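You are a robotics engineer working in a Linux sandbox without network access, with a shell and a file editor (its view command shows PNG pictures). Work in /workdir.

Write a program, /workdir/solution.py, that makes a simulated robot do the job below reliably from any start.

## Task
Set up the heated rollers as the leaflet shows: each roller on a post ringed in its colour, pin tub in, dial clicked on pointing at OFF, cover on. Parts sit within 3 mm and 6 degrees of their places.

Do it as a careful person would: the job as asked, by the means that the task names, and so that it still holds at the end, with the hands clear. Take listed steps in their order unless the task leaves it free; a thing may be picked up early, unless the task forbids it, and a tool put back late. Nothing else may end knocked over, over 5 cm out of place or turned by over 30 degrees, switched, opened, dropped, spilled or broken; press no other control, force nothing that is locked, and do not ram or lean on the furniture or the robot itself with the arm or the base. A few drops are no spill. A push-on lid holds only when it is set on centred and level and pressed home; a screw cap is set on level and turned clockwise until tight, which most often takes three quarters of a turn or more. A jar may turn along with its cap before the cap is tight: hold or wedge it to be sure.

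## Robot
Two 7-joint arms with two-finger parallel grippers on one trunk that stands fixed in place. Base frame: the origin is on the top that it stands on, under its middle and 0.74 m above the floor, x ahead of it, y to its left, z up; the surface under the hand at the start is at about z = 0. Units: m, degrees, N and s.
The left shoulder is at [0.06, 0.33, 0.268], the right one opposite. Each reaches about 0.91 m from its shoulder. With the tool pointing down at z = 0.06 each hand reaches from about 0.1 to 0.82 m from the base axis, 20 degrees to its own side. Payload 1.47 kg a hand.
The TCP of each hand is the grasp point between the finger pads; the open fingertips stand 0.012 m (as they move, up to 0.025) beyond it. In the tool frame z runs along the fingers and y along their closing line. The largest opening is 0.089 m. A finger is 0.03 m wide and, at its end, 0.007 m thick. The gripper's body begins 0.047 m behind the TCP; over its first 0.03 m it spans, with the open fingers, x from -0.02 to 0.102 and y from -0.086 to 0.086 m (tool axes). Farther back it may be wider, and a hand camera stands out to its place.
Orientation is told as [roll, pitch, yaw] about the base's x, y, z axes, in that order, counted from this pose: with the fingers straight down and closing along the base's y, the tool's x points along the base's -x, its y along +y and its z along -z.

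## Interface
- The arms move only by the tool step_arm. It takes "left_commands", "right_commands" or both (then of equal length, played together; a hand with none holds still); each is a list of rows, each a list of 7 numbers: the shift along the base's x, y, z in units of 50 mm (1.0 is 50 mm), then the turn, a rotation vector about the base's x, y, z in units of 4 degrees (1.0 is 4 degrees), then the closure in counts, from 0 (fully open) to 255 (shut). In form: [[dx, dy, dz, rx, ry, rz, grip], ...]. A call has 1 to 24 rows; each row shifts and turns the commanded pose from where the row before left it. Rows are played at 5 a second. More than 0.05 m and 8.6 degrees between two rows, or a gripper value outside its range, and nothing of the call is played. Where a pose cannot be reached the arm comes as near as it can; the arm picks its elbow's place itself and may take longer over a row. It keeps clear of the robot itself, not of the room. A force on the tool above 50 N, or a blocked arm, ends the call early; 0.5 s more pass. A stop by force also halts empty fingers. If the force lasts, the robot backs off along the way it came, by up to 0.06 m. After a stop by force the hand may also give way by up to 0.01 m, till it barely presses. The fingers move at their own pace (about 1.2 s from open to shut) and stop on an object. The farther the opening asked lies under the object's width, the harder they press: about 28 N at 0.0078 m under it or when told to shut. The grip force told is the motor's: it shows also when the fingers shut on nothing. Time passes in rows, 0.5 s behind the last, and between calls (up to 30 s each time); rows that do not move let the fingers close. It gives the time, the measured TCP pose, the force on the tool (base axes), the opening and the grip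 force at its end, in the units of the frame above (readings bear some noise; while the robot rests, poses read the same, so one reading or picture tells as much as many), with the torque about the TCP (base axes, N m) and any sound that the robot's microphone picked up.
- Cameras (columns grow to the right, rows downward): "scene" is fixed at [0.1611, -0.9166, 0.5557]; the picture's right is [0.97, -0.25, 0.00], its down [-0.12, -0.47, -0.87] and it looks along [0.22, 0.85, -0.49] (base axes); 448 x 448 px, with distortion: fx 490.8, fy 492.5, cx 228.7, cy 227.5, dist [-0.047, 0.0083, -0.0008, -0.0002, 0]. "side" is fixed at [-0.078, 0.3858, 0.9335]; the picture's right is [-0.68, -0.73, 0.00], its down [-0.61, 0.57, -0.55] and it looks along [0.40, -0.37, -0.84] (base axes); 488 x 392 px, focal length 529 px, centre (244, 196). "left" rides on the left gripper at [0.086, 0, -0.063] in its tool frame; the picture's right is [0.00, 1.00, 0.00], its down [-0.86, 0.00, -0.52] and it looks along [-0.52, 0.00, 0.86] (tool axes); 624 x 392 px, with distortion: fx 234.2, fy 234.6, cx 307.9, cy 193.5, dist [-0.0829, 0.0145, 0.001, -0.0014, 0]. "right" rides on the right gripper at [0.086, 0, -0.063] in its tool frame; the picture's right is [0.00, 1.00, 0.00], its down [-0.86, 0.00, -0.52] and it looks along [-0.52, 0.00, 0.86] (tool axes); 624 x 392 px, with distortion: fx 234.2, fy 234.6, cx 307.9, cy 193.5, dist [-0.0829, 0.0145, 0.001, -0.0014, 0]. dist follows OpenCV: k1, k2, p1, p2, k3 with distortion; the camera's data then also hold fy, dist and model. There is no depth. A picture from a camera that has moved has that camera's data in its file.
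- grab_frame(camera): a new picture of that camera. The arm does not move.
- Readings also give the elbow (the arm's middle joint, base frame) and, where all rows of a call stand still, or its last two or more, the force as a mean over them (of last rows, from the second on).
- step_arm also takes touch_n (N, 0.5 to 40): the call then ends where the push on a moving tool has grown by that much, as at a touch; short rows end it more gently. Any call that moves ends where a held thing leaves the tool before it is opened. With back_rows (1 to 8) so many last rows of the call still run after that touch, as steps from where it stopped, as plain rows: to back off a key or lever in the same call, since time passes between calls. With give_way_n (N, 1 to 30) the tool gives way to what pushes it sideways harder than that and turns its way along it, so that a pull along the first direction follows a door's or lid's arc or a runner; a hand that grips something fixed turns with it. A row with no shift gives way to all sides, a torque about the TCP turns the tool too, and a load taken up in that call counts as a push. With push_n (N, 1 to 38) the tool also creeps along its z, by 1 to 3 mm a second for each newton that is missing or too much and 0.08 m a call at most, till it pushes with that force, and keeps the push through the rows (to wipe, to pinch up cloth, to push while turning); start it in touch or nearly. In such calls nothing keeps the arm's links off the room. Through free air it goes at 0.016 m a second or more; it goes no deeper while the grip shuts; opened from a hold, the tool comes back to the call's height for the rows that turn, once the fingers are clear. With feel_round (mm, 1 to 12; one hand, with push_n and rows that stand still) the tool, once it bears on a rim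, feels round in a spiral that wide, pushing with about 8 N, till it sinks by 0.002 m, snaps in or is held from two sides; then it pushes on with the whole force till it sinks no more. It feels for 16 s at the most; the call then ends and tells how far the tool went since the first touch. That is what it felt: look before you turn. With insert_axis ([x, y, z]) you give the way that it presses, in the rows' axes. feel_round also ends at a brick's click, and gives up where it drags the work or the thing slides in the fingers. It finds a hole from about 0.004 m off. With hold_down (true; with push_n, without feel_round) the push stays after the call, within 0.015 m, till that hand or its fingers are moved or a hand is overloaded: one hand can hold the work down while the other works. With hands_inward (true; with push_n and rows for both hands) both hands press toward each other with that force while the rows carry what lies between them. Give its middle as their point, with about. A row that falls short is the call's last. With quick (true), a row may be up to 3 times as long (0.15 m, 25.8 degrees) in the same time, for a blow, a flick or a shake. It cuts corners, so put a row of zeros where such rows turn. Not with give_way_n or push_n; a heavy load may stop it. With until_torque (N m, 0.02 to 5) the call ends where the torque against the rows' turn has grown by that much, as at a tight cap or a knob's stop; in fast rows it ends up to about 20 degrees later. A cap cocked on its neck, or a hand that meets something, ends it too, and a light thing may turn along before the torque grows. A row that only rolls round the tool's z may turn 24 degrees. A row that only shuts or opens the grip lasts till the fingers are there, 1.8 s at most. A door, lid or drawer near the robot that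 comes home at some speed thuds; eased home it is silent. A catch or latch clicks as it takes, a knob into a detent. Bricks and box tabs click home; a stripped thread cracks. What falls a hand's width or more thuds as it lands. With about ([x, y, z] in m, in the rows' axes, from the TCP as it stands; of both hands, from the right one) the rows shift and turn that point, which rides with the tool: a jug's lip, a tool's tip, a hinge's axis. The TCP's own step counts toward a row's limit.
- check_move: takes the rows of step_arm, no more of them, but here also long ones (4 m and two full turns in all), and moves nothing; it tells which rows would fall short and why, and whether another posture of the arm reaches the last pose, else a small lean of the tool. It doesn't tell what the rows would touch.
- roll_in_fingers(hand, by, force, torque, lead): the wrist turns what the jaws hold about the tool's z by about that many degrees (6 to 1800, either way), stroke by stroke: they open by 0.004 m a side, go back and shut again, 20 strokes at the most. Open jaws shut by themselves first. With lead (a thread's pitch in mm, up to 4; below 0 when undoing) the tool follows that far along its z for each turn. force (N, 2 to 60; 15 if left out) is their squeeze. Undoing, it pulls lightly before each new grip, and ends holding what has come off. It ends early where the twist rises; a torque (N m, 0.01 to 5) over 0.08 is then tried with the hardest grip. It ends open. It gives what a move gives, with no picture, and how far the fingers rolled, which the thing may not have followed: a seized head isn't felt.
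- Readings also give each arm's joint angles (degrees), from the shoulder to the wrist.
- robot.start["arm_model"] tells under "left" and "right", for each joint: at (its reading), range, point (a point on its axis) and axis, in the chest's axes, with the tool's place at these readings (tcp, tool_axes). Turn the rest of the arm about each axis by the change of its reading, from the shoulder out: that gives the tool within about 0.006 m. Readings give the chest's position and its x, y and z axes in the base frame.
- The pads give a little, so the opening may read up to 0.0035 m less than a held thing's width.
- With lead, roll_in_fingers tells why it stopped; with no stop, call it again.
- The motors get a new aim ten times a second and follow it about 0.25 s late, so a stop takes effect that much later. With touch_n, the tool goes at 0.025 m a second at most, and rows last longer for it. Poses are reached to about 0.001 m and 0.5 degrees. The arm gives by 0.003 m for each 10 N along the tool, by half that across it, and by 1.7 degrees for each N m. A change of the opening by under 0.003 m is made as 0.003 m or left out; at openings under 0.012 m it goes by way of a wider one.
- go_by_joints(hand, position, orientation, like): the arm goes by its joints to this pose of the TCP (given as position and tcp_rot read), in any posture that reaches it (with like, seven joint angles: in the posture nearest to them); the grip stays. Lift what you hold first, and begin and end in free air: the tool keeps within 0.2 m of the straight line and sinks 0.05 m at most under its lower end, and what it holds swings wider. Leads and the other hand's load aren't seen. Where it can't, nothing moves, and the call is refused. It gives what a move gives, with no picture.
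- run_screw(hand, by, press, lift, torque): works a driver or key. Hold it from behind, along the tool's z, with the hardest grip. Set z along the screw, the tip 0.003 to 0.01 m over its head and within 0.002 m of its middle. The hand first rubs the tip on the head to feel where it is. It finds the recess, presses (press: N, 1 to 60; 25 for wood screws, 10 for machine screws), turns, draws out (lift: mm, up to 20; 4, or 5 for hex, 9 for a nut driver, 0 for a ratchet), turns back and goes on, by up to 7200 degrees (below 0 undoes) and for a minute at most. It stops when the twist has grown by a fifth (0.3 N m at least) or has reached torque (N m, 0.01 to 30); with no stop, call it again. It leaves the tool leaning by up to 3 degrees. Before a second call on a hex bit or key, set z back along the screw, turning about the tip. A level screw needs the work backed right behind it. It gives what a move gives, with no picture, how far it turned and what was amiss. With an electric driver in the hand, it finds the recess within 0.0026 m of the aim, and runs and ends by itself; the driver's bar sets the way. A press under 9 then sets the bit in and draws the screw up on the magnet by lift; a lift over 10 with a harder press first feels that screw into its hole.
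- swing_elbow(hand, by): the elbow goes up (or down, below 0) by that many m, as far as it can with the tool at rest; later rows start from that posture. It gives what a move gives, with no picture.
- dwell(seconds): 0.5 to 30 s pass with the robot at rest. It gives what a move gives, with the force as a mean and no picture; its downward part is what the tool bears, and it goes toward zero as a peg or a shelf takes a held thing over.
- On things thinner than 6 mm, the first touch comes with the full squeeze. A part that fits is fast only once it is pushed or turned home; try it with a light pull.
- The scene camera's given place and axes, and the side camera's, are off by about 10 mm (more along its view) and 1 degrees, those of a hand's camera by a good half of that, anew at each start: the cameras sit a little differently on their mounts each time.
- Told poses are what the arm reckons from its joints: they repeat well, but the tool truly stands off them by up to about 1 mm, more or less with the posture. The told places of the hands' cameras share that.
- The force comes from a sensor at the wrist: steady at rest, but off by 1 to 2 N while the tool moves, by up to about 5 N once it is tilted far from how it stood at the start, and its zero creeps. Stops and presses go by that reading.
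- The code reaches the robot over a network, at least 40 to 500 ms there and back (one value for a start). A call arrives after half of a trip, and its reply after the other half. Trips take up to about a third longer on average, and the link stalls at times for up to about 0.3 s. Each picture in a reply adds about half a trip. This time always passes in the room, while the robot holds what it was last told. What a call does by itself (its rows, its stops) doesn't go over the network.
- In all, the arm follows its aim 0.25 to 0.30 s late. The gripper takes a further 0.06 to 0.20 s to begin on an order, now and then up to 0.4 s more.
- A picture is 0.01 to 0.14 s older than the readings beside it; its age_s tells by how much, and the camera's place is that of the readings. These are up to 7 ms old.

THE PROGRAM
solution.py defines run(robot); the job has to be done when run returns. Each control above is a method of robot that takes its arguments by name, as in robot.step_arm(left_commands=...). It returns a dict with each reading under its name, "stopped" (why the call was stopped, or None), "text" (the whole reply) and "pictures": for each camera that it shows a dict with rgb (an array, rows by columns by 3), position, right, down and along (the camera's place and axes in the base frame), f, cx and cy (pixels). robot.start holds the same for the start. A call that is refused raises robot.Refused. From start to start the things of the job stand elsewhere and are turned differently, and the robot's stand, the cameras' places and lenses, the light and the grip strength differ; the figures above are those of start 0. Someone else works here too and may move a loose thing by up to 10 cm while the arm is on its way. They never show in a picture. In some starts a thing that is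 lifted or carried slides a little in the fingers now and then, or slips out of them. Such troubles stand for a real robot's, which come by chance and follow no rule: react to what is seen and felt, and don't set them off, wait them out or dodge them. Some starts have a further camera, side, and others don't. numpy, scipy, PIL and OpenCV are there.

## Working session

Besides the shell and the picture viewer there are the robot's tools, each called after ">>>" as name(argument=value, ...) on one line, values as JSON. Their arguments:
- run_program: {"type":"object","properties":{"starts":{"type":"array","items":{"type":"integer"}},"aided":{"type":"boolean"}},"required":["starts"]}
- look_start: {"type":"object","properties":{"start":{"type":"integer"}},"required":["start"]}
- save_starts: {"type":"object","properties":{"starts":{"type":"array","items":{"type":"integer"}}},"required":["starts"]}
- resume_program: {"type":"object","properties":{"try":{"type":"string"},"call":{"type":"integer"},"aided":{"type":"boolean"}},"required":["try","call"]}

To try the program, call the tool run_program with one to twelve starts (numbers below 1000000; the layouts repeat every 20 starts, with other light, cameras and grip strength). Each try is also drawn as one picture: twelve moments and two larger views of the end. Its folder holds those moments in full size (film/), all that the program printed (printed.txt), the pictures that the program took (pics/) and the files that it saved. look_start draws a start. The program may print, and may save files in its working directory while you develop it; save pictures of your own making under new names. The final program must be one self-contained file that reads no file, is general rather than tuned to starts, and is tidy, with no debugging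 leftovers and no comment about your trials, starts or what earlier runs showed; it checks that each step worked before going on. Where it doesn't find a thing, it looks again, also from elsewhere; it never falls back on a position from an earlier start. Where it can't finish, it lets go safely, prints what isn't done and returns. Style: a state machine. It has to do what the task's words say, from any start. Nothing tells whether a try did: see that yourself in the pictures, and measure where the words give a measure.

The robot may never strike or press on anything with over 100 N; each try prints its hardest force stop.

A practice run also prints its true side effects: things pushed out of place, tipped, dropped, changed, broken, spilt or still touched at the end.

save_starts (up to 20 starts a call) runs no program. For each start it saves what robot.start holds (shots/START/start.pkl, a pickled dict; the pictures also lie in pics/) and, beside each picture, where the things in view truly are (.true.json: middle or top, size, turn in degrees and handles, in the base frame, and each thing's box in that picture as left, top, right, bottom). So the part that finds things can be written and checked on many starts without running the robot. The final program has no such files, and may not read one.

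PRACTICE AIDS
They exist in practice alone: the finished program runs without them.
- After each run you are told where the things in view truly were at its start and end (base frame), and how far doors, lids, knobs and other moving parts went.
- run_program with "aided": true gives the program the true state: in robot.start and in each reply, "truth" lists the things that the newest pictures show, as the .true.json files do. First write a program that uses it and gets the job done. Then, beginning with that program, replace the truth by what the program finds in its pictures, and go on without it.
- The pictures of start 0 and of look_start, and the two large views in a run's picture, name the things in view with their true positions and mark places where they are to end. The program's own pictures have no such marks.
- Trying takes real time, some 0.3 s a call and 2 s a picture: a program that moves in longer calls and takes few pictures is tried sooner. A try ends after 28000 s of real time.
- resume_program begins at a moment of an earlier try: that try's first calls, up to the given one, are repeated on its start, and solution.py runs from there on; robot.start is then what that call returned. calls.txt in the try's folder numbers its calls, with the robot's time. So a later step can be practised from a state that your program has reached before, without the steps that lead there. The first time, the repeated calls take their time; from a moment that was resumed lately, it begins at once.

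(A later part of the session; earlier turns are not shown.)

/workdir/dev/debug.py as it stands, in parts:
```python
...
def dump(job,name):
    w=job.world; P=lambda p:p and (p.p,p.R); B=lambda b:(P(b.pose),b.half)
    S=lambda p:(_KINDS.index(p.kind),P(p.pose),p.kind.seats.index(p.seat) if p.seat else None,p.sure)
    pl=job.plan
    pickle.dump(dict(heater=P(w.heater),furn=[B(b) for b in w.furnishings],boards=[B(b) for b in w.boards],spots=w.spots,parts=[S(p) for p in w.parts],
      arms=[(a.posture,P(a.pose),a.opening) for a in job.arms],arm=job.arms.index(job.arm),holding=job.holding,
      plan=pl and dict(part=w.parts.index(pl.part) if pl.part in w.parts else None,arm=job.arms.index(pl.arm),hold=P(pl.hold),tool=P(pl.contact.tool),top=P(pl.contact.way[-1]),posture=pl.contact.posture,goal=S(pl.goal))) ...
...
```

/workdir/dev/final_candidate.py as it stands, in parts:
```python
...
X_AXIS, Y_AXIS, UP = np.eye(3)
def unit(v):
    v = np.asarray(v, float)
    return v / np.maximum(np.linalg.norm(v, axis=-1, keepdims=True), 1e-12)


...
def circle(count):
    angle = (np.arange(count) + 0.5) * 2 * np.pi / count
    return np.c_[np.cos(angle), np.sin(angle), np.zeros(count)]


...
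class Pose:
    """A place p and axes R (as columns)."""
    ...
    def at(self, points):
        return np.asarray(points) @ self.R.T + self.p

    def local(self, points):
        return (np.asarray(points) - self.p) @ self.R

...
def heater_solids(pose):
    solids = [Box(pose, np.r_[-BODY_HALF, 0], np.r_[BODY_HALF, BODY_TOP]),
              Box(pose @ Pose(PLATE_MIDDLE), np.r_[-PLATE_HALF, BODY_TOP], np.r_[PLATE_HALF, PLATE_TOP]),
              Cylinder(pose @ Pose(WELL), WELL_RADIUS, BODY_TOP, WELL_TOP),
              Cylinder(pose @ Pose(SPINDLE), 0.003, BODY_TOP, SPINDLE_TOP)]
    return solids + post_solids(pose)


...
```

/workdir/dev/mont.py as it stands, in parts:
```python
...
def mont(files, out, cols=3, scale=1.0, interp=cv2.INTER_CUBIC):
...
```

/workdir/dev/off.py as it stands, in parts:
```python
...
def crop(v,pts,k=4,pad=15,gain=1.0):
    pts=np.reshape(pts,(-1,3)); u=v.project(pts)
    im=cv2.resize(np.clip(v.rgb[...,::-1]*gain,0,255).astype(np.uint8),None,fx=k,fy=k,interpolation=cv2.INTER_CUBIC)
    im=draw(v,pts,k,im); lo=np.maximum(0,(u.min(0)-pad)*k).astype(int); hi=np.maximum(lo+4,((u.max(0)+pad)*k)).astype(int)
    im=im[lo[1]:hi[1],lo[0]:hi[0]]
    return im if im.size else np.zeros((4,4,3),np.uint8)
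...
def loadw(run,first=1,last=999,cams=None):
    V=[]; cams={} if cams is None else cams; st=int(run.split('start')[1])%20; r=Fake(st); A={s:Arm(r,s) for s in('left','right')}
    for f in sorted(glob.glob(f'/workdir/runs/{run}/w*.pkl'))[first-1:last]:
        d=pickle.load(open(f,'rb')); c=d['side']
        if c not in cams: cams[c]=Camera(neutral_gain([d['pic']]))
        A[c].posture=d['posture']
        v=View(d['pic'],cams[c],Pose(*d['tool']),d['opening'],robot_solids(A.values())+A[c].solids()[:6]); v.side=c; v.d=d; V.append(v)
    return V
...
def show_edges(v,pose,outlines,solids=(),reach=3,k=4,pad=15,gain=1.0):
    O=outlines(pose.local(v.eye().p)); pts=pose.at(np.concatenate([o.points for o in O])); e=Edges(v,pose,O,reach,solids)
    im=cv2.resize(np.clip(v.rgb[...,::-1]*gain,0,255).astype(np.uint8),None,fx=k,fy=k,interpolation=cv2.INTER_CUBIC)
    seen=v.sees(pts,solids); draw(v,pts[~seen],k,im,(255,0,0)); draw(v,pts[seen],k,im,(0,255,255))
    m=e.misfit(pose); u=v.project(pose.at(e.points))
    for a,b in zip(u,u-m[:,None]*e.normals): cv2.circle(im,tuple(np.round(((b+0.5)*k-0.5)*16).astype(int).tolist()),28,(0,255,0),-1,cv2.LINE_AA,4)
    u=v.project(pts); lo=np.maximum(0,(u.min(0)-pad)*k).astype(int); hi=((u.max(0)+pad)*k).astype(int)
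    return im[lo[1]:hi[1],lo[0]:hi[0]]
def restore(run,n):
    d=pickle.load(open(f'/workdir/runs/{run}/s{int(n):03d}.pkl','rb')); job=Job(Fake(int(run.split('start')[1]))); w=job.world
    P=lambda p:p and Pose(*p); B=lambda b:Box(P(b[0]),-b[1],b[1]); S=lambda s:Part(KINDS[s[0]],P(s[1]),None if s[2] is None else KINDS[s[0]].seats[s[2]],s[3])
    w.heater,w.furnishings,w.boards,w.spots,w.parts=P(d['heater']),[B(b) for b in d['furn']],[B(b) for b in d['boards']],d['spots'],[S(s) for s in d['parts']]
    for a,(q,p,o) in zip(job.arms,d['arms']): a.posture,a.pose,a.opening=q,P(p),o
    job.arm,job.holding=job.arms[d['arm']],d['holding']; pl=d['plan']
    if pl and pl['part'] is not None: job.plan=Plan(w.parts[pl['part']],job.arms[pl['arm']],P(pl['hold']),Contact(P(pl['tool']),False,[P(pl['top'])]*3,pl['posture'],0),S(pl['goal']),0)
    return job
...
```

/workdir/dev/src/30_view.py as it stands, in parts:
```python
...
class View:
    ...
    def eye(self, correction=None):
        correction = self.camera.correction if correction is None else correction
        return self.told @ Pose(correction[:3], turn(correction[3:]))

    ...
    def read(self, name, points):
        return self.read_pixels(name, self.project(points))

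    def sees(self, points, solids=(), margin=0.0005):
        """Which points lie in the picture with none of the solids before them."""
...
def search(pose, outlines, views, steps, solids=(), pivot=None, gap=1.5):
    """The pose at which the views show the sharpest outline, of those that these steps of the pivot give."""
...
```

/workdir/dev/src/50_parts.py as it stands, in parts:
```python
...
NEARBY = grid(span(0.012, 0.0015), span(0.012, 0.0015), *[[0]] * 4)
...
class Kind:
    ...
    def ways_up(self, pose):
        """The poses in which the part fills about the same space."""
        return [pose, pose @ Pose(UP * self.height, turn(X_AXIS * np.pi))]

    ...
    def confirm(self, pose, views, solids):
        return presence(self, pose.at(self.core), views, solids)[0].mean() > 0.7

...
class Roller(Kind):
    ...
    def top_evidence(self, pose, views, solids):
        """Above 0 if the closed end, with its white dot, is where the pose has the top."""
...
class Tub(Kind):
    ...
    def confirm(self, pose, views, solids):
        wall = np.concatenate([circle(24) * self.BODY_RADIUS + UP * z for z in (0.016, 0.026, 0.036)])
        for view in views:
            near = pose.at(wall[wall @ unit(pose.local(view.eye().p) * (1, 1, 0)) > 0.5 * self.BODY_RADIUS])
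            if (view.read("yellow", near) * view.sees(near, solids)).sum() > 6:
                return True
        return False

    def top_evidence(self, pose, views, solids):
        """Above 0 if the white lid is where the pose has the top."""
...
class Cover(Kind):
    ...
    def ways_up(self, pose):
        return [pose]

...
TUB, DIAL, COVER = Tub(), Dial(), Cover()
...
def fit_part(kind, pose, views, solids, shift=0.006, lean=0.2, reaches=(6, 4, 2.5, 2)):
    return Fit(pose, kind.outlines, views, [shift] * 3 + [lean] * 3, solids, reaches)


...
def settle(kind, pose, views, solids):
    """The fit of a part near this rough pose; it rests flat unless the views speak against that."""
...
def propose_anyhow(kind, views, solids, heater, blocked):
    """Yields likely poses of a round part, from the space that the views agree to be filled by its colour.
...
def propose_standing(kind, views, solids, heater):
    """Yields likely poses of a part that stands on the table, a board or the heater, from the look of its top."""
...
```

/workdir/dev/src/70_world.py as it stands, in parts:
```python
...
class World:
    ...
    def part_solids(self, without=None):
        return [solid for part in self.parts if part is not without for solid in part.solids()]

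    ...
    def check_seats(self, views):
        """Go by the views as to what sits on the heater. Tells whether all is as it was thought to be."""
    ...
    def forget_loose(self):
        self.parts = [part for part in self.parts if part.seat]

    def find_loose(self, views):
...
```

```bash
cd /workdir/dev; cat debug.py; cat src/45_room.py; cat t57.py; cat src/40_heater.py
```

```text
import pickle, time, sys, traceback
_log=open('log.txt','w'); _n=[0]; _clock=[0.0]
np.set_printoptions(precision=4,suppress=True,linewidth=200)
def log(*a):
    print('[%.0f]'%_clock[0],*a,file=_log,flush=True)
STATES=[n for n in list(vars(Job))[list(vars(Job)).index('clear_table_top'):] if not n.startswith('__') and n not in('let_go','finish')]
_look=Arm.look
def look(self,*a,**k):
    v=_look(self,*a,**k); _n[0]+=1
    pic=dict(rgb=v.rgb,position=v.told.p,right=v.told.R[:,0],down=v.told.R[:,1],along=v.told.R[:,2],f=v.focal[0],fy=v.focal[1],cx=v.centre[0],cy=v.centre[1],dist=v.dist)
    pickle.dump(dict(pic=pic,side=self.side,tool=(v.tool.p,v.tool.R),opening=v.opening,posture=self.posture,correction=v.camera.correction),open('w%03d.pkl'%_n[0],'wb'))
    log('LOOK',_n[0],self.side,sys._getframe(1).f_code.co_name); return v
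Arm.look=look
class Spy:
    def __init__(s,r): s._r=r; s.start=r.start; s.Refused=r.Refused
    def __getattr__(s,name):
        f=getattr(s._r,name)
        def call(**k):
            try: r=f(**k)
            except s.Refused as e: log('REFUSED',name,k if name=='go_by_joints' else '',e); raise
            _clock[0]=r.get('clock',_clock[0])
            if 'truth' in r and name=='grab_frame': pickle.dump(r['truth'],open('t%03d.pkl'%(_n[0]+1),'wb'))
            side=k.get('hand') or ('left' if 'left_commands' in k else 'right')
            if name=='check_move':
                if len(k.get(side+'_commands',[]))>1 and any('short' in x for x in r): log('check',r['text'][:300])
            elif name!='grab_frame':
                rows=k.get(side+'_commands',[]); o={a:b for a,b in k.items() if a not in(side+'_commands','hand','position','orientation','like')}
                extra={a:b for a,b in r.items() if not a.startswith(('left_','right_','chest','head')) and a not in('text','pictures','truth','clock','stopped','stops so far') and 'allow' not in a}
                if name=='go_by_joints': extra['like_off']=round(float(np.abs(np.array(k['like'])-r[side+'_joint angles']).max()),1)
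                if name=='go_by_joints' or np.abs(np.array(rows)[:,:6]).max()>0 or o or extra or rows[0][6]!=getattr(Spy,'g',0):
                    log(' ',name[:4],side[0],len(rows),o or '',r[side+'_position'],r[side+'_tcp_rot'],'F',r[side+'_contact_force'],'w',r[side+'_gripper_width'],np.round(r[side+'_joint angles']).astype(int).tolist() if name=='go_by_joints' else '',r['stopped'] or '',extra or '')
                if rows: Spy.g=rows[0][6]
            return r
        return call
_run=run
def run(robot):
    try: _run(Spy(robot))
    except Exception: log(traceback.format_exc()); raise
def dump(job,name):
    w=job.world; P=lambda p:p and (p.p,p.R); B=lambda b:(P(b.pose),b.half)
    S=lambda p:(_KINDS.index(p.kind),P(p.pose),p.kind.seats.index(p.seat) if p.seat else None,p.sure)
    pl=job.plan
    pickle.dump(dict(heater=P(w.heater),furn=[B(b) for b in w.furnishings],boards=[B(b) for b in w.boards],spots=w.spots,parts=[S(p) for p in w.parts],
      arms=[(a.posture,P(a.pose),a.opening) for a in job.arms],arm=job.arms.index(job.arm),holding=job.holding,
      plan=pl and dict(part=w.parts.index(pl.part) if pl.part in w.parts else None,arm=job.arms.index(pl.arm),hold=P(pl.hold),tool=P(pl.contact.tool),top=P(pl.contact.way[-1]),posture=pl.contact.posture,goal=S(pl.goal))),open(name+'.pkl','wb'))
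_k=[0]; _KINDS=list(KINDS)
def _wrap(name):
    f=getattr(Job,name)
    def g(self):
        _k[0]+=1; dump(self,'s%03d'%_k[0]); log('STATE',name,'s%03d'%_k[0]); return f(self)
    g.__name__=name; setattr(Job,name,g)
for _name in STATES: _wrap(_name)
_T=[None]
NAMES={'pink roller':'pink hair','purple roller':'purple hair','teal roller':'teal hair','pin tub':'pin tub','dial':'heat dial','cover':'roller cover'}
def _truth():
    try: return pickle.load(open('t%03d.pkl'%_n[0],'rb'))
    except Exception: return []
_mh=Job.measure_hold
def measure_hold(self,v):
    before=self.plan.hold; k=self.plan.part.kind
    try: return _mh(self,v)
    finally: truehold(self,v,before,k)
def truehold(self,v,before,k):
    T=[t for t in _truth() if NAMES[k.name] in t['name']]
    if T:
        a,b=[(v.tool@h.inverse()) for h in (before,self.plan.hold)]; ca,cb=a.at(UP*k.height/2),b.at(UP*k.height/2)
        t=min(T,key=lambda t:np.linalg.norm(t['centre']-ca)); ea,eb=(t['centre']-ca)@v.tool.R*1000,(t['centre']-cb)@v.tool.R*1000
        log('TRUEHOLD',k.name[:4],'before',ea.round(1),'after',eb.round(1),'tilt true',t['tilt'],'before %.0f after %.0f'%(a.tilt,b.tilt),'SLIDE' if np.linalg.norm(ea)>2.7 or abs(t['tilt']-a.tilt)>2.5 else '')
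Job.measure_hold=measure_hold
_fm=Dial.find_mark
def find_mark(self,pose,views,solids):
    r=_fm(self,pose,views,solids)
    if sys._getframe(1).f_code.co_name=='point_dial':
        T={t['name']:t for t in _truth()}
        D=[t for n,t in T.items() if 'dial' in n]
        if D: log('TRUEDIAL',D[0]['centre'],'tilt',D[0]['tilt'],'yaw',D[0]['yaw'],T.get('roller heater',{}).get('yaw'))
    return r
Dial.find_mark=find_mark
_fin=Job.finish
def finish(self):
    _fin(self); T=[]
    for c in ('scene','left','right'):
        for t in self.arms[0].robot._r.grab_frame(camera=c).get('truth',[]):
            if t not in T: T.append(t)
    H=[t for t in T if t['name']=='roller heater']
    if not H: return
    h=Pose.flat(*H[0]['centre'][:2],np.radians(H[0]['yaw'])); out=[]
    if np.linalg.norm(h.p-self.world.heater.p)<0.003 and degrees_between(h.R[:,0],self.world.heater.R[:,0])<1: h=Pose(h.p,self.world.heater.R)
    for k in KINDS:
        for seat in k.seats:
            c=(h@seat).at(UP*k.height/2); U=[t for t in T if NAMES[k.name] in t['name']]
            if not U: out.append(k.name+' unseen'); continue
            t=min(U,key=lambda t:np.linalg.norm(t['centre']-c)); d=np.linalg.norm(t['centre']-c)*1000; yaw=(t['yaw']-H[0]['yaw']+180)%360-180
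            yaw={DIAL:yaw,COVER:(yaw+90)%180-90}.get(k,0)
            out.append('%s%s %.1f/%d/%d'%('BAD ' if d>3 or t['tilt']>5 or abs(yaw)>5 else '',k.name[:4],d,t['tilt'],yaw))
    log('END',' | '.join(out),'clicked',self.world.dial_clicked,'troubles',self.troubles)
Job.finish=finish
_choose=Job.choose
def choose(self):
    if _clock[0]>2100: log('TIMECAP'); return None
    return _choose(self)
Job.choose=choose

def log_plan(best):
    part=best.part
    log('PLAN', part.kind.name, part.pose.p, 'tilt %.0f' % part.pose.tilt, best.arm.side, 'phi %.0f' % (np.sign(best.hold.R[2, 0] + 1e-6) * degrees_between(-best.hold.axis, UP)), 'cost %.1f' % best.cost, 'seat' if best.goal.seat else (best.goal.pose.p, round(best.goal.pose.tilt)), 'STEEP' * bool(best.contact.steep), np.degrees(best.contact.posture).round())
_approach=Job.approach
def approach(self):
    log_plan(self.plan); return _approach(self)
Job.approach=approach
# ---------------------------------------------------------------- what else stands on the table

TABLE = Box(Pose(), (-0.5, -1.2, -0.2), (1, 1.2, 0))
BACK_WALL = Box(Pose(), (0.69, -1.2, 0), (1, 1.2, 1.2))
ANY_PART = Box(Pose(), (0, -1, 0), (0.7, 1, 0.125))
ANY_CLUTTER = [Box(Pose(), (0, -1, 0), (0.7, 1, 0.16)), Box(Pose(), (0.57, -0.45, 0), (0.7, 0.45, 0.27))]

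# Half sizes and heights: of the bins with the colour and height of the cloth in them, and of the boards.
BINS = [((0.145, 0.115), 0.090, "pink", 0.16), ((0.150, 0.080), 0.050, "blue", 0.09)]
BOARDS = [(0.140, 0.125), (0.115, 0.125)]

# The leaflet's frame lies under the middle of its lower edge; the sheet leans back along x.
SHEET_HALF, SHEET_SLOPE = np.array([0.1485, 0.210]), np.radians(62)
SHEET = Pose(R=turn(-Y_AXIS * SHEET_SLOPE)) @ Pose((SHEET_HALF[0], 0, 0.002))
FLAT_SPREAD = np.array([0.01, 0.01, 1e-4, 1e-4, 1e-4, 0.05])


def border(half, out):
    """Points all round a rectangle, that far outside it."""
    return np.concatenate([edge.points for edge in rectangle_outlines(Pose(), np.add(half, out), None)])


def find_leaflet(views, chart, wood):
    foot = line_outline(-Y_AXIS * SHEET_HALF[1], Y_AXIS * SHEET_HALF[1], -X_AXIS, None, 40).points
    ends = grid((0.01, 0.02, 0.03, 0.04), (-1, 1), (0,))
    behind = np.r_[foot + 0.008 * X_AXIS, foot + 0.04 * X_AXIS, ends * (1, SHEET_HALF[1] - 0.008, 0)]
    paper = chart.lay(views, 0.03, "pale") * chart.outside([BACK_WALL], 0.03)
    terms = [(wood, foot - 0.008 * X_AXIS, 0.3), (wood, ends * (1, SHEET_HALF[1] + 0.008, 0), 0.2),
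             (wood, behind, -0.5), (paper, np.r_[foot + 0.03 * X_AXIS, foot + 0.07 * X_AXIS], 0.5)]
    score, pose = chart.match(terms, np.radians(np.arange(-24, 25, 1.5)))
    if score < 0.6:
        return ANY_CLUTTER[1:]
    pose = Fit(pose, lambda eye: rectangle_outlines(SHEET, SHEET_HALF, "white"), views, FLAT_SPREAD).pose
    return [Box(pose @ SHEET, np.r_[-SHEET_HALF, -0.02], np.r_[SHEET_HALF, 0]),
            Box(pose, (0.07, -SHEET_HALF[1], 0), (0.2, SHEET_HALF[1], 0.12))]


def find_bin(views, chart, wood, half, top, cloth, cloth_top):
    white = chart.lay(views, top, "white")
    inside = np.r_[border(half, -0.04), border(half, -0.06)]
    terms = [(white, border(half, -0.002), 1), (white, border(half, 0.008), -1), (wood, border(half, -0.008), -0.3),
             (wood, border(half, 0.008), 0.3), (chart.lay(views, top, cloth), inside, 0.4)]
    score, pose = chart.match(terms, np.radians(np.arange(-12, 13, 3)))
    if score < 0.3:
        return []
    pose = Fit(pose, lambda eye: rectangle_outlines(Pose(UP * top), half, "white"), views, FLAT_SPREAD).pose
    half = np.add(half, 0.002)
    return [Box(pose, np.r_[-half, 0], np.r_[half, top]),
            Box(pose, np.r_[0.03 - half, 0], np.r_[half - 0.03, cloth_top])]


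def find_board(views, chart, wood, half, taken):
    grey = chart.lay(views, BOARD_TOP, "grey", best=True) * chart.outside(taken, 0.004) * (1 - wood)
    terms = [(grey, np.r_[border(half, -0.005), border(half, -0.03)], 0.7), (wood, border(half, 0.006), 0.3)]
    score, pose = chart.match(terms, np.radians(np.arange(-12, 13, 3)))
    return [Box(pose, np.r_[np.negative(half), 0], np.r_[half, BOARD_TOP])] if score > 0.7 else []


def find_furnishings(views, heater):
    """The solids of the leaflet and the bins, those of the boards, and places where the table is bare."""
    chart = Chart(0.004)
    wood = chart.lay(views, 0, "wood", best=True)
    tall = find_leaflet(views, chart, wood)
    for sizes in BINS:
        tall += find_bin(views, chart, wood, *sizes)
    boards = []
    for half in BOARDS:
        boards += find_board(views, chart, wood, half, tall + boards + heater_solids(heater))
    places = grid(np.arange(0.12, 0.63, 0.03), np.arange(-0.57, 0.58, 0.03), [0.0])
    bare = chart.read(cv2.erode(cv2.medianBlur(wood, 5), np.ones((23, 23))), places) > 0.5
    on_board = distances(boards, places[:, None] + circle(8) * 0.045 + UP * 0.004).max(1) < 0
    return tall, boards, np.r_[places[bare], places[on_board] + UP * BOARD_TOP]


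from off import *
import off,re
off.log=lambda *a:None
NAMES={'pink roller':'pink hair','purple roller':'purple hair','teal roller':'teal hair','pin tub':'pin tub','dial':'heat dial','cover':'roller cover'}
for d in sorted(glob.glob('/workdir/runs/'+sys.argv[2]))[int(sys.argv[1])::2]:
    run=os.path.basename(d); st=int(run.split('start')[1])
    if st==319: continue
    V=survey_views(run); T=truth(st); t0=time.time()
    for f in sorted(glob.glob(d+'/t0*.pkl'))[:18]:
        for t in pickle.load(open(f,'rb')):
            if not any(u['name']==t['name'] and np.linalg.norm(np.subtract(u['centre'],t['centre']))<0.01 for u in T): T.append(t)
    for side in('right','left'):
        W=[v for v in V if v.side==side]; fit=calibrate(W[0].camera,W,spot_heater(W[:5]))
    w=World(); w.place_heater(fit.pose); w.check_seats(V); w.find_loose(V); out=[]
    for k in KINDS:
        P=[p for p in w.parts if p.kind is k]
        if len(P)!=len(k.seats): out.append('MISSING %s'%k.name)
        for p in P:
            c=p.pose.at(UP*k.height/2); t=min((t for t in T if NAMES[k.name] in t['name']),key=lambda t:np.linalg.norm(t['centre']-c)); e=np.linalg.norm(t['centre']-c)*1000
            if p.seat or e>2.8 or abs(t['tilt']-p.pose.tilt)>4 or (not p.sure and t['tilt']<70): out.append('%s %s e%.1f tilt %d/%d %s'%(k.name[:4],c.round(2),e,p.pose.tilt,t['tilt'],'' if p.sure else 'unsure'))
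    print(st,'%.0fs'%(time.time()-t0),'sup %.2f'%fit.support,len(w.furnishings),len(w.boards),len(w.spots),out,flush=True)
# ---------------------------------------------------------------- the heater

TABLE_LOW, TABLE_HIGH = np.array([-0.02, -0.9]), np.array([0.72, 0.9])
BOARD_TOP = 0.008

# The heater's frame lies on the table under its middle: x toward the controls, y toward the pink row.
BODY_HALF, BODY_TOP = np.array([0.1675, 0.1025]), 0.042
PLATE_MIDDLE, PLATE_HALF, PLATE_TOP = np.array([-0.0425, 0, 0]), np.array([0.115, 0.090]), 0.050
POST_TOP, POST_CHAMFER = 0.102, 0.0025
POST_RADIUS = {"pink": 0.012, "purple": 0.009, "teal": 0.006}
RING_RADIUS = {"pink": 0.022, "purple": 0.019, "teal": 0.0155}
POSTS = ([("pink", PLATE_MIDDLE + (0.070 * k, 0.056, 0)) for k in (-1, 0, 1)]
         + [("purple", PLATE_MIDDLE + (0.056 * k, -0.002, 0)) for k in (-1.5, -0.5, 0.5, 1.5)]
         + [("teal", PLATE_MIDDLE + (0.056 * k, -0.058, 0)) for k in (-1.5, -0.5, 0.5, 1.5)])
WELL, WELL_RADIUS, WELL_TOP = np.array([0.123, 0.052, 0]), 0.028, 0.054
SPINDLE, SPINDLE_TOP = np.array([0.123, -0.050, 0]), 0.052
OFF_DIRECTION = Y_AXIS


def heater_solids(pose):
    solids = [Box(pose, np.r_[-BODY_HALF, 0], np.r_[BODY_HALF, BODY_TOP]),
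              Box(pose @ Pose(PLATE_MIDDLE), np.r_[-PLATE_HALF, BODY_TOP], np.r_[PLATE_HALF, PLATE_TOP]),
              Cylinder(pose @ Pose(WELL), WELL_RADIUS, BODY_TOP, WELL_TOP),
              Cylinder(pose @ Pose(SPINDLE), 0.003, BODY_TOP, SPINDLE_TOP)]
    return solids + post_solids(pose)


def post_solids(pose, top=POST_TOP):
    return [Cylinder(pose @ Pose(place), POST_RADIUS[colour], PLATE_TOP, top) for colour, place in POSTS]


def heater_outlines(eye):
    outlines = []
    for colour, place in POSTS:
        outlines.append(disc_outline(place + UP * PLATE_TOP, RING_RADIUS[colour], colour))
        tip = disc_outline(place + UP * (POST_TOP - POST_CHAMFER), POST_RADIUS[colour], "white", 16)
        far = tip.outward @ (eye - place) < 0
        outlines.append(Outline(tip.points[far], tip.tangents[far], tip.outward[far], "white"))
    for i, sign in grid((0, 1), (-1, 1)):
        outward, half = np.eye(3)[i] * sign, np.eye(3)[1 - i] * PLATE_HALF[1 - i]
        middle = PLATE_MIDDLE + outward * PLATE_HALF[i]
        middle = middle + UP * (BODY_TOP if (eye - middle) @ outward > 0 else PLATE_TOP - 0.001)
        outlines.append(line_outline(middle - half, middle + half, outward, "dark", 24))
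    return outlines


class Chart:
    """A grid over the table on which views are laid out at some height."""

    def __init__(self, cell, low=TABLE_LOW, high=TABLE_HIGH):
        self.cell, self.low = cell, np.array(low, float)
        axes = [np.arange(a, b, cell) for a, b in zip(low, high)]
        self.shape = tuple(len(axis) for axis in axes)
        self.xy = grid(*axes)

    def lay(self, views, z, channel, best=False):
        """A channel's mean over the views that show each cell at height z, or its highest value."""
        points = np.c_[self.xy, np.full(len(self.xy), z)]
        seen = np.array([view.sees(points) for view in views])
        values = np.array([view.read(channel, points) for view in views]) * seen
        chart = values.max(0) if best else values.sum(0) / np.maximum(seen.sum(0), 1)
        return chart.reshape(self.shape).astype(np.float32)

    def well_seen(self, views, z):
        points = np.c_[self.xy, np.full(len(self.xy), z)]
        seen = np.uint8(np.sum([view.sees(points) for view in views], 0) >= 2).reshape(self.shape)
        width = int(0.1 / self.cell)
        return cv2.erode(seen, np.ones((width, width), np.uint8), borderValue=0)

    def outside(self, solids, z, margin=0.004):
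        points = np.c_[self.xy, np.full(len(self.xy), z)]
        return (distances(solids, points) > margin).reshape(self.shape).astype(np.float32)

    def read(self, chart, points):
        return sample(chart, ((points[..., :2] - self.low) / self.cell)[..., ::-1])

    def matches(self, terms, yaws, allowed=1):
        """Yields scores and flat poses for a pattern, the best first.
        terms are (chart, points in the thing's frame, weight)."""
        best, best_yaw = np.full((2, len(self.xy)), -np.inf)
        for yaw in yaws:
            score = np.zeros(len(self.xy))
            for chart, points, weight in terms:
                cells = np.round(points @ turn(UP * yaw).T / self.cell).astype(int)[:, :2]
                half = np.abs(cells).max()
                kernel = np.zeros((2 * half + 1, 2 * half + 1), np.float32)
                np.add.at(kernel, tuple((cells + half).T), weight / len(cells))
                score += cv2.filter2D(chart, -1, kernel, borderType=cv2.BORDER_CONSTANT).ravel()
            best_yaw[score > best] = yaw
            best = np.maximum(best, score)
        best *= np.ravel(allowed)
        while True:
            i = best.argmax()
            yield float(best[i]), Pose.flat(*self.xy[i], best_yaw[i])
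            best[np.linalg.norm(self.xy - self.xy[i], axis=1) < 0.025] = 0

    def match(self, terms, yaws):
        return next(self.matches(terms, yaws))


def spot_heater(views):
    """The heater's rough pose from the pattern of its rings, or None."""
    chart = Chart(0.004)
    terms = []
    for colour, radius in RING_RADIUS.items():
        seen = chart.lay(views, PLATE_TOP, colour)
        rings = [place + circle(8) * radius * 0.7 for other, place in POSTS if other == colour]
        terms.append((cv2.GaussianBlur(seen, (0, 0), 0.8), np.concatenate(rings), 1 / 3))
    score, pose = chart.match(terms, np.radians(np.arange(0, 360, 3)))
    return pose if score > 0.3 else None


def fit_heater(pose, views, spread, solids=(), reaches=(6, 4, 2.5, 2)):
    return Fit(pose, heater_outlines, views, spread, post_solids(pose, POST_TOP - 0.006) + list(solids), reaches)


def calibrate(camera, views, pose):
    """Find how the camera sits on its mount from its views of the heater. Gives the heater's fit."""
    spread = np.r_[0.03, 0.03, 0.0003, 0.001, 0.001, 0.2, [0.006] * 3, [0.012] * 3] / 6
    state = np.r_[np.zeros(6), camera.correction]
    posts = post_solids(pose, POST_TOP - 0.006)
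    for reach in (14, 10, 7, 4, 2.5, 2):
        now = pose.nudged(state[:6])
        camera.correction = state[6:]
        edges = [Edges(view, now, heater_outlines(now.local(view.eye().p)), reach, posts) for view in views]
        state = solve_robust(
            lambda x: np.concatenate([e.misfit(pose.nudged(x[:6]), e.view.eye(x[6:])) for e in edges]),
            state, lambda x: x / spread, 0.6 * reach)
        posts = post_solids(pose.nudged(state[:6]), POST_TOP - 0.006)
    camera.correction, camera.calibrated = state[6:], True
    return fit_heater(pose.nudged(state[:6]), views, [1e-4] * 6, reaches=(2,))
```

```bash
cd /workdir/dev; cat > t64.py <<'E'
from off import *
import off
off.log=lambda *a:None
run='027_start503'
first,last=int(sys.argv[1]),int(sys.argv[2])
V=loadw(run,first,last)
for v in V: v.camera.correction=v.d['correction']; v.camera.calibrated=True
job=restore(run,103); w=job.world
w.forget_loose()
fixed=w.furnishings+heater_solids(w.heater); others=w.part_solids()
print(len(V),[ (v.side,v.eye().p.round(2).tolist()) for v in V])
for kind in (TUB,DIAL):
  print(kind.name)
  blocked=list(others)
  props=chain(propose_standing(kind,V,fixed,w.heater),[None],propose_anyhow(kind,V,fixed,w.heater,blocked))
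  for pose in props:
    if pose is None: print(' anyhow'); continue
    p0=pose
    around=fixed+blocked
    pose = search(pose, kind.outlines, V, NEARBY, around)
    pose = fit_part(kind, pose, V, around, 0.003, 0.05, (5, 4, 3)).pose
    fit = max((settle(kind, way, V, around) for way in kind.ways_up(pose)), key=lambda fit: np.tanh(kind.top_evidence(fit.pose, V, around)) + 4 * fit.support)
    print('  ',p0.p.round(3),round(p0.tilt),'->',fit.pose.p.round(3),round(fit.pose.tilt),'sup %.2f'%fit.support,fit.hits,fit.expected,kind.confirm(fit.pose,V,fixed),'ev %.1f'%kind.top_evidence(fit.pose,V,around))
T=Pose((0.256,-0.486,0.008))
ims=[]
for v in V:
    if v.sees(T.at(TUB.core)).any():
        ims.append(show_edges(v,T,TUB.outlines,fixed+others,k=4,pad=25))
print(len(ims))
mont(ims,'/tmp/m.png') if False else None
pickle.dump(ims,open('/tmp/ims.pkl','wb'))
E
cat mont.py; OMP_NUM_THREADS=1 python t64.py 100 112
```

```text
import sys, cv2, numpy as np
def mont(files, out, cols=3, scale=1.0, interp=cv2.INTER_CUBIC):
    ims=[cv2.imread(f) if isinstance(f,str) else f for f in files]
    ims=[cv2.resize(i,None,fx=scale,fy=scale,interpolation=interp if scale>=1 else cv2.INTER_AREA) for i in ims if i is not None]
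    h=max(i.shape[0] for i in ims); w=max(i.shape[1] for i in ims)
    rows=(len(ims)+cols-1)//cols
    M=np.zeros((rows*h,cols*w,3),np.uint8)
    for k,i in enumerate(ims):
        r,c=divmod(k,cols); M[r*h:r*h+i.shape[0],c*w:c*w+i.shape[1]]=i
    cv2.imwrite(out,M)
if __name__=='__main__':
    mont(sys.argv[4:],sys.argv[1],int(sys.argv[2]),float(sys.argv[3]))
13 [('left', [0.38, 0.09, 0.46]), ('left', [0.2, -0.18, 0.33]), ('left', [0.29, -0.22, 0.33]), ('left', [0.32, -0.13, 0.33]), ('left', [0.24, -0.09, 0.33]), ('left', [0.46, 0.14, 0.4]), ('left', [0.44, 0.48, 0.4]), ('left', [0.21, 0.46, 0.4]), ('left', [0.22, 0.12, 0.4]), ('right', [0.46, -0.15, 0.4]), ('right', [0.43, -0.48, 0.4]), ('right', [0.21, -0.45, 0.4]), ('right', [0.23, -0.12, 0.4])]
pin tub
   [ 0.259 -0.484  0.006] 0 -> [ 0.256 -0.486  0.008] 0 sup 0.67 [48  5  0 53 23  0  0 38  0  0 35 32 13] [64  5  0 64 37  0  0 56  0  0 63 60 22] False ev 2.8
   [ 0.373 -0.217  0.044] 0 -> [ 0.371 -0.217  0.046] 7 sup 0.07 [2 1 3 1 0 0 0 7 0 8 6 4 4] [63 60 62 63 38  0  0 49  0 62 63 35 50] False ev 4.3
   [ 0.25  -0.46   0.006] 0 -> [ 0.256 -0.486  0.008] 0 sup 0.67 [48  5  0 53 23  0  0 38  0  0 35 32 14] [64  5  0 64 37  0  0 56  0  0 63 60 23] True ev 2.8
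   [ 0.25  -0.508  0.006] 0 -> [ 0.256 -0.486  0.008] 0 sup 0.67 [48  5  0 53 23  0  0 38  0  0 35 32 13] [64  5  0 64 37  0  0 56  0  0 63 60 22] False ev 2.8
   [ 0.553 -0.364  0.006] 0 -> [ 0.554 -0.367 -0.009] 20 sup 0.26 [6 6 5 0 4 0 0 0 0 6 2 1 0] [15 15 15  0 14  0  0  0  0 15 29 11  0] False ev 0.0
   [ 0.517 -0.349  0.006] 0 -> [ 0.54  -0.36  -0.014] 11 sup 0.25 [10  3  5  0  5  0  0  0  0  8 10  6  0] [28 31 29  0 32  0  0  0  0 22 26 22  0] False ev 0.0
   [ 0.028 -0.484  0.006] 0 -> [ 0.028 -0.478  0.008] 0 sup 0.06 [0 0 0 3 0 0 0 0 0 4 6 0 0] [24  0  0 52  0  0  0  0  0 64 64 15 10] False ev 0.3
   [ 0.373 -0.154  0.044] 0 -> [ 0.38  -0.141  0.046] 16 sup 0.09 [4 0 1 2 5 5 0 5 0 7 5 0 5] [60  9 41 59 59 31  0 31  6 62 33  0 60] False ev 4.2
   [ 0.22  -0.079  0.044] 0 -> [ 0.225 -0.073  0.034] 13 sup 0.19 [ 6  2  0  3  2 12  2  9  0  7  1  1  7] [27  9 19  7 32 35 28 36  0 22 19 10 29] False ev 0.0
   [ 0.379 -0.19   0.044] 0 -> [ 0.37  -0.198  0.04 ] 3 sup 0.08 [11  2  0  3  4  0  0  0  0  5  8  0  4] [59 38 52 57 38  6  0 37  0 61 48 19 48] False ev 4.5
   [ 0.142 -0.076  0.044] 0 -> [ 0.144 -0.082  0.025] 14 sup 0.22 [ 4  0  0  0  3  4  3 14  0  4  2  0  4] [24 10  0  3 21  8 18 32  0 12 14 13 21] False ev 0.0
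   [ 0.115 -0.166  0.044] 0 -> [ 0.113 -0.177  0.045] 4 sup 0.08 [0 1 1 5 1 0 0 0 0 0 2 1 1] [ 0 21 16 14 22  2  0  6  0  0  7 33 24] False ev 2.2
 anyhow
dial
   [ 0.28  -0.553  0.006] 0 -> [ 0.267 -0.56   0.008] 0 sup 0.54 [22  0  0 24  0  0  0  0  0  0 24 24  1] [34  0  0 34  0  0  0 34  0  0 34 34  5] True ev 1.3
 anyhow
   [ 0.535 -0.276  0.034] 60 -> [ 0.539 -0.285  0.025] 90 sup 0.57 [ 8  8  9  0 10  0  0  0  0 13  8  9  0] [15 18 18  0 17  0  0  0  0 14 14 18  0] False ev 1.0
   [ 0.543 -0.067  0.049] 75 -> [ 0.531 -0.066  0.05 ] 98 sup 0.58 [12  0 15  0 13 14  7  0  9 12 11  5 12] [18  0 21  0 24 18 17  0 22 18 17 12 24] False ev -0.0
   [ 0.264 -0.2    0.048] 0 -> [ 0.271 -0.195  0.061] 156 sup 0.26 [ 4  5  4  5  7  1  0  1  0  7  4  1 11] [13 25 29 24 23  7  0  6  0 20 11  7 28] True ev 2.6
   [ 0.27  -0.212  0.048] 0 -> [ 0.271 -0.232  0.055] 160 sup 0.42 [7 7 5 1 4 0 0 8 0 2 3 3 4] [12 15 17  8 11  0  0  8  0  4 17  4 10] False ev 0.7
   [ 0.288 -0.182  0.048] 0 -> [ 0.279 -0.185  0.068] 159 sup 0.16 [3 5 3 1 3 2 0 5 0 3 0 3 6] [17 34 34 24 23  7  0  8  0 17 14  9 28] True ev 2.1
   [ 0.318 -0.134  0.048] 0 -> [ 0.32  -0.129  0.051] 179 sup 0.41 [8 5 6 9 8 4 0 5 0 7 3 0 6] [14 11 14 28 14 16  0  9  0 17 11  0 14] False ev 1.4
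   [ 0.276 -0.194  0.048] 0 -> [ 0.274 -0.182  0.068] 172 sup 0.16 [7 4 3 4 3 2 0 1 0 0 1 0 4] [17 25 28 24 22  8  0  9  0 12  8  5 26] False ev 0.7
   [ 0.543 -0.055  0.049] 75 -> [ 0.531 -0.066  0.05 ] 98 sup 0.58 [12  0 15  0 13 14  7  0  9 12 11  5 12] [18  0 21  0 24 18 17  0 22 18 17 12 24] False ev -0.0
   [ 0.312 -0.182  0.048] 0 -> [ 0.317 -0.189  0.057] 168 sup 0.35 [4 6 5 7 3 2 0 1 0 6 3 0 5] [10 15 21 15 10  2  0  4  0 17 13  0 14] False ev 1.2
6
```

```bash
cd /workdir/dev; cat > t65.py <<'E'
from off import *
import off
run='027_start503'
V=loadw(run,100,112)
for v in V: v.camera.correction=v.d['correction']; v.camera.calibrated=True
T=Pose((0.256,-0.486,0.008))
ims=[]
wall = np.concatenate([circle(24) * TUB.BODY_RADIUS + UP * z for z in (0.016, 0.026, 0.036)])
for v in V:
    if v.sees(T.at(TUB.core)).any():
        near = T.at(wall[wall @ unit(T.local(v.eye().p) * (1, 1, 0)) > 0.5 * TUB.BODY_RADIUS])
        c=v.read('colour',near).astype(np.float32); hsv=cv2.cvtColor(c[None],cv2.COLOR_RGB2HSV)[0]
        print(v.side,v.camera.gain,len(near),v.sees(near).sum(),v.read('yellow',near).sum().round(1),np.percentile(hsv,[10,50,90],axis=0).round(2).tolist())
        ims.append(crop(v,T.at([[0,0,0.025]]),k=5,pad=40))
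mont(ims,'/tmp/m.png',3)
E
OMP_NUM_THREADS=1 python t65.py
```

```text
left [0.9438 1.0152 1.0444] 24 24 0.4 [[37.98, 0.13, 0.47], [41.55, 0.32, 0.72], [44.18, 0.58, 0.82]]
left [0.9438 1.0152 1.0444] 24 24 3.6 [[37.7, 0.11, 0.45], [42.51, 0.35, 0.75], [44.72, 0.66, 0.87]]
left [0.9438 1.0152 1.0444] 24 24 0.1 [[36.79, 0.09, 0.45], [41.28, 0.33, 0.75], [46.67, 0.38, 0.9]]
left [0.9438 1.0152 1.0444] 24 24 0.0 [[33.25, 0.1, 0.49], [44.65, 0.29, 0.76], [48.69, 0.39, 0.89]]
right [0.9669 1.0128 1.0149] 24 24 5.8 [[34.75, 0.28, 0.47], [39.15, 0.51, 0.56], [41.04, 0.67, 0.65]]
right [0.9669 1.0128 1.0149] 24 24 0.0 [[38.85, 0.08, 0.65], [45.43, 0.16, 0.79], [51.02, 0.22, 0.91]]
```

View /tmp/m.png

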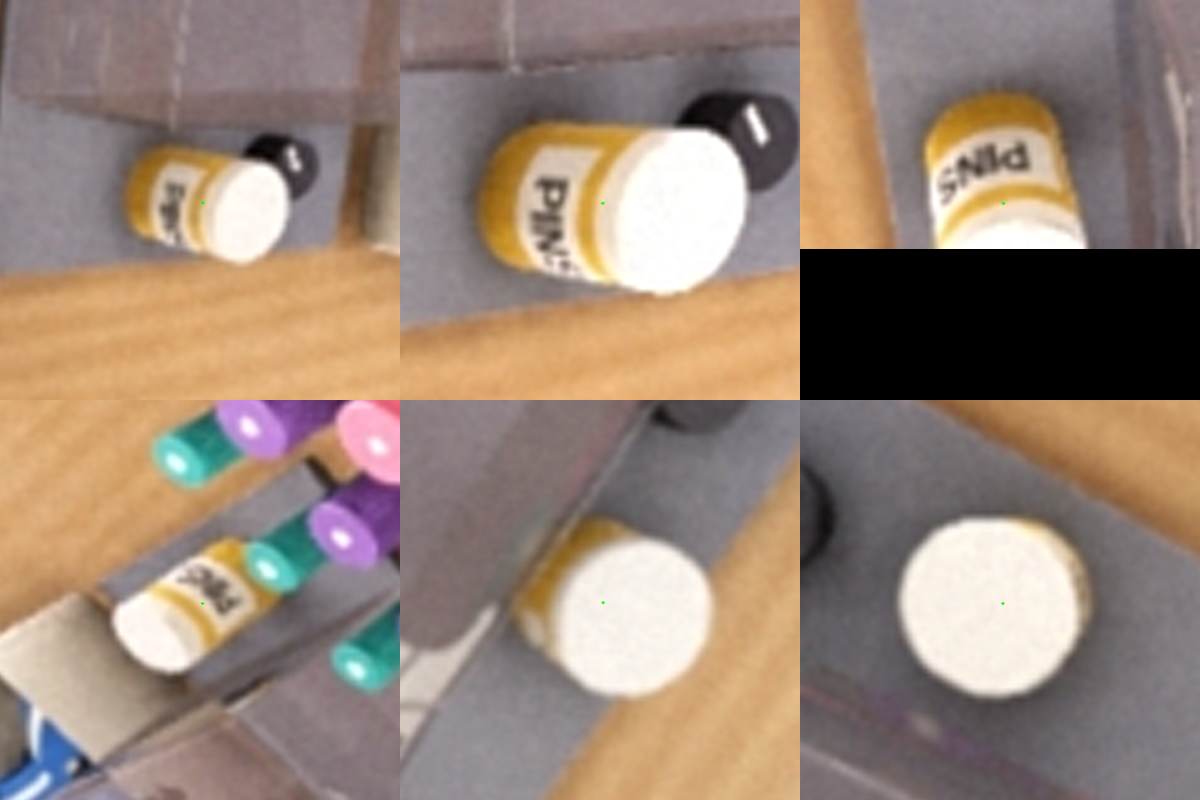

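```bash
cd /workdir/dev; cat > t66.py <<'E'
from off import *
import off,traceback
run='027_start503'
V=loadw(run,139,151)
for v in V: v.camera.correction=v.d['correction']; v.camera.calibrated=True
job=restore(run,103); w=job.world
w.forget_loose()
try:
    w.check_seats(V); w.find_loose(V)
except ValueError:
    traceback.print_exc()
    tb=sys.exc_info()[2]
    while tb:
        L=tb.tb_frame.f_locals
        if 'pose' in L: print(tb.tb_frame.f_code.co_name,L['pose'].p,L['pose'].tilt)
        tb=tb.tb_next
E
OMP_NUM_THREADS=1 python t66.py 2>&1 | tail -30; grep -n -B3 -A3 'need at least' ../runs/027_start503/log.txt | cut -c1-200; cat src/10_geometry.py | sed -n 95,170p
```

```text
  File "/workdir/dev/src/70_world.py", line 99, in check_seats
    seated = self.is_seated(part, views)
  File "/workdir/dev/src/70_world.py", line 84, in is_seated
    fit = Fit(part.pose, kind.seat_outlines, views, [0.002] * 3 + [0.002, 0.002, 0.02], screens, (5, 3, 2))
  File "/workdir/dev/src/30_view.py", line 332, in __init__
    edges = [Edges(view, pose, outlines(pose.local(view.eye().p)), reach, solids) for view in views]
             ~~~~~^^^^^^^^^^^^^^^^^^^^^^^^^^^^^^^^^^^^^^^^^^^^^^^^^^^^^^^^^^^^^^^
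  File "/workdir/dev/src/30_view.py", line 293, in __init__
    silhouette = Silhouette(view, pose, outlines, solids)
  File "/workdir/dev/src/30_view.py", line 245, in __init__
    points, tangents, outward = (np.concatenate([getattr(o, name) for o in outlines])
    ^^^^^^^^^^^^^^^^^^^^^^^^^
  File "/workdir/dev/src/30_view.py", line 245, in <genexpr>
    points, tangents, outward = (np.concatenate([getattr(o, name) for o in outlines])
                                 ~~~~~~~~~~~~~~^^^^^^^^^^^^^^^^^^^^^^^^^^^^^^^^^^^^^^
ValueError: need at least one array to concatenate
seated? pink roller sup 0.91 [31 35 14  0 37 36 15 19 34  0 35  0 27] True [ 0.3627 -0.1866  0.1341] [  0.0074  -0.0024 150.8763]
seated? pink roller sup 0.88 [23 37 23 35 37 36 34  0 34  0 34  0 35] True [-0.5624 -0.0613  0.4274] [  -0.0051   -0.0017 -136.1376]
seated? pink roller sup 0.89 [33 43 37 31 20 37 35  0 34  0 13 34 34] True [-0.2164 -0.0694  0.2634] [  -0.0075   -0.0025 -135.5631]
seated? purple roller sup 0.93 [10 36 36 36 37 37 34 10 35  0  3 15 32] True [-0.51   -0.2764  0.2376] [ 0.0088 -0.0085 98.9945]
seated? purple roller sup 0.93 [36 33 41 36 35 36 35  0 14  0  0 32 30] True [-0.0406 -0.1193  0.0864] [ 0.0038 -0.0056 75.4029]
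seated? purple roller sup 0.95 [ 0 35 34 35 36 36 34  2 34  0 10  0 19] True [ 0.0942 -0.2786  0.0051] [ 0.0017 -0.0033 60.6721]
seated? purple roller sup 0.90 [ 0 30 35 17 36 36 34 34 35  0  9  0 32] True [-0.651   0.0571  0.2848] [  0.0053  -0.0038 115.949 ]
seated? teal roller sup 0.92 [35 25 36 37 35 35 35  7  0  0  0 32 31] True [ 0.2374  0.1456 -0.1468] [ 0.0011 -0.0035 41.9406]
seated? teal roller sup 0.88 [27  5 11 35 36 35 34 35 35  0  0  0 29] True [-0.5182  0.6157  0.4288] [  0.0022  -0.0012 128.9904]
seated? teal roller sup 0.93 [35 35 14 36 36 35 34 34 35  0  0 23 31] True [-0.1966 -0.1379  0.334 ] [  0.0061  -0.0017 155.8841]
seated? teal roller sup 0.96 [ 0 11 24 35 35 32 34 24 35  0  0  0 23] True [-0.1966 -0.0485 -0.0991] [ -0.0058  -0.0047 -94.6935]
__init__ [ 0.3889 -0.1104  0.042 ] 0.0
__init__ [ 0.3889 -0.1104  0.042 ] 0.0
__init__ [ 0.3889 -0.1104  0.042 ] 0.0
849-[1222] seated? teal roller sup 0.88 [27  5 11 35 36 35 34 35 35  0  0  0 29] True [-0.532   0.6106  0.4361] [  0.0029  -0.0017 125.0285]
850-[1222] seated? teal roller sup 0.93 [35 35 14 36 36 35 34 34 35  0  0 23 31] True [-0.2077 -0.1159  0.3362] [  0.0054  -0.0018 149.4941]
851-[1222] seated? teal roller sup 0.96 [ 0 11 24 35 35 32 34 24 35  0  0  0 23] True [-0.2081 -0.0791 -0.0755] [ -0.006   -0.0047 -96.2101]
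852:[1222] TROUBLE need at least one array to concatenate
853-[1222] STATE recover s119
854-[1226] STATE survey s120
855-[1229]   go_b l 0  [0.3001, 0.0089, 0.3651] [1.2, 26.2, -179.6] F [0.8, 0.6, -0.7] w 0.0581 [62, -26, 3, 126, -23, 69, 71]  {'like_off': 3.4}

    def skin(self, spacing):
        counts = np.ceil(2 * self.half / spacing).astype(int) + 1
        points = grid(*[np.linspace(-h, h, n) for h, n in zip(self.half, counts)])
        return self.pose.at(points[(np.abs(points) > self.half - 1e-9).any(1)])


class Cylinder:
    """Stands along its frame's z axis, from low to high."""

    def __init__(self, frame, radius, low, high):
        self.half = np.array([radius, (high - low) / 2])
        self.pose = frame @ Pose(UP * (high + low) / 2)
        self.radius = np.linalg.norm(self.half)

    def distance(self, points):
        q = self.pose.local(points)
        return outside_distance(np.stack([np.hypot(q[..., 0], q[..., 1]), np.abs(q[..., 2])], -1) - self.half)

    def corners(self):
        rim = circle(20) * self.half[0]
        return self.pose.at(np.r_[rim - UP * self.half[1], rim + UP * self.half[1]])

    def skin(self, spacing):
        rim = circle(int(2 * np.pi * self.half[0] / spacing) + 4) * self.half[0]
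        levels = np.linspace(-self.half[1], self.half[1], int(2 * self.half[1] / spacing) + 2)
        return self.pose.at(np.concatenate([rim + UP * z for z in levels] + [np.outer(levels[[0, -1]], UP)]))


def rod(start, end, radius):
    length = np.linalg.norm(end - start)
    return Cylinder(Pose(start, turn_between(UP, (end - start) / length)), radius, 0, length)


def distances(solids, points, far=0.05):
    """Each point's distance from the nearest solid; anything over far reads as far."""
    flat = points.reshape(-1, 3)
    nearest = np.full(len(flat), far, float)
    if len(flat):
        low, high = flat.min(0), flat.max(0)
        squares = (flat ** 2).sum(1)
        for solid in solids:
            centre, reach = solid.pose.p, solid.radius + far
            if np.linalg.norm(centre - np.clip(centre, low, high)) < reach:
                near = np.flatnonzero(squares - 2 * flat @ centre < reach ** 2 - centre @ centre)
                nearest[near] = np.minimum(nearest[near], solid.distance(flat[near]))
    return nearest.reshape(points.shape[:-1])


def swept_gap(solids, points, way, too_near):
    """The points' least distance from the solids as they go from each of the way's shifts to the next."""
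    least = np.inf
    for start, end in zip(way, way[1:]):
        gone, length = 0, np.linalg.norm(end - start)
        while gone <= length and least > too_near:
            gap = distances(solids, points + start + (end - start) * gone / max(length, 1e-6), 0.025).min()
            least, gone = min(least, gap), gone + max(gap, 0.006)
    return least


def solve_robust(misfit, start, prior, scale, rounds=4):
    """Gauss-Newton that ignores misfits far over scale; prior(x) gives misfits in standard deviations."""
    x = np.array(start, float)
    for _ in range(rounds):
        r, s = misfit(x), prior(x)
        steps = np.eye(len(x)) * 1e-5
        J = np.stack([misfit(x + d) - r for d in steps], 1) / 1e-5
        S = np.stack([prior(x + d) - s for d in steps], 1) / 1e-5
        w = 1 / (1 + (r / scale) ** 2) ** 2
        x -= np.linalg.solve(J.T @ (J * w[:, None]) + S.T @ S, J.T @ (w * r) + S.T @ s)
    return x
```

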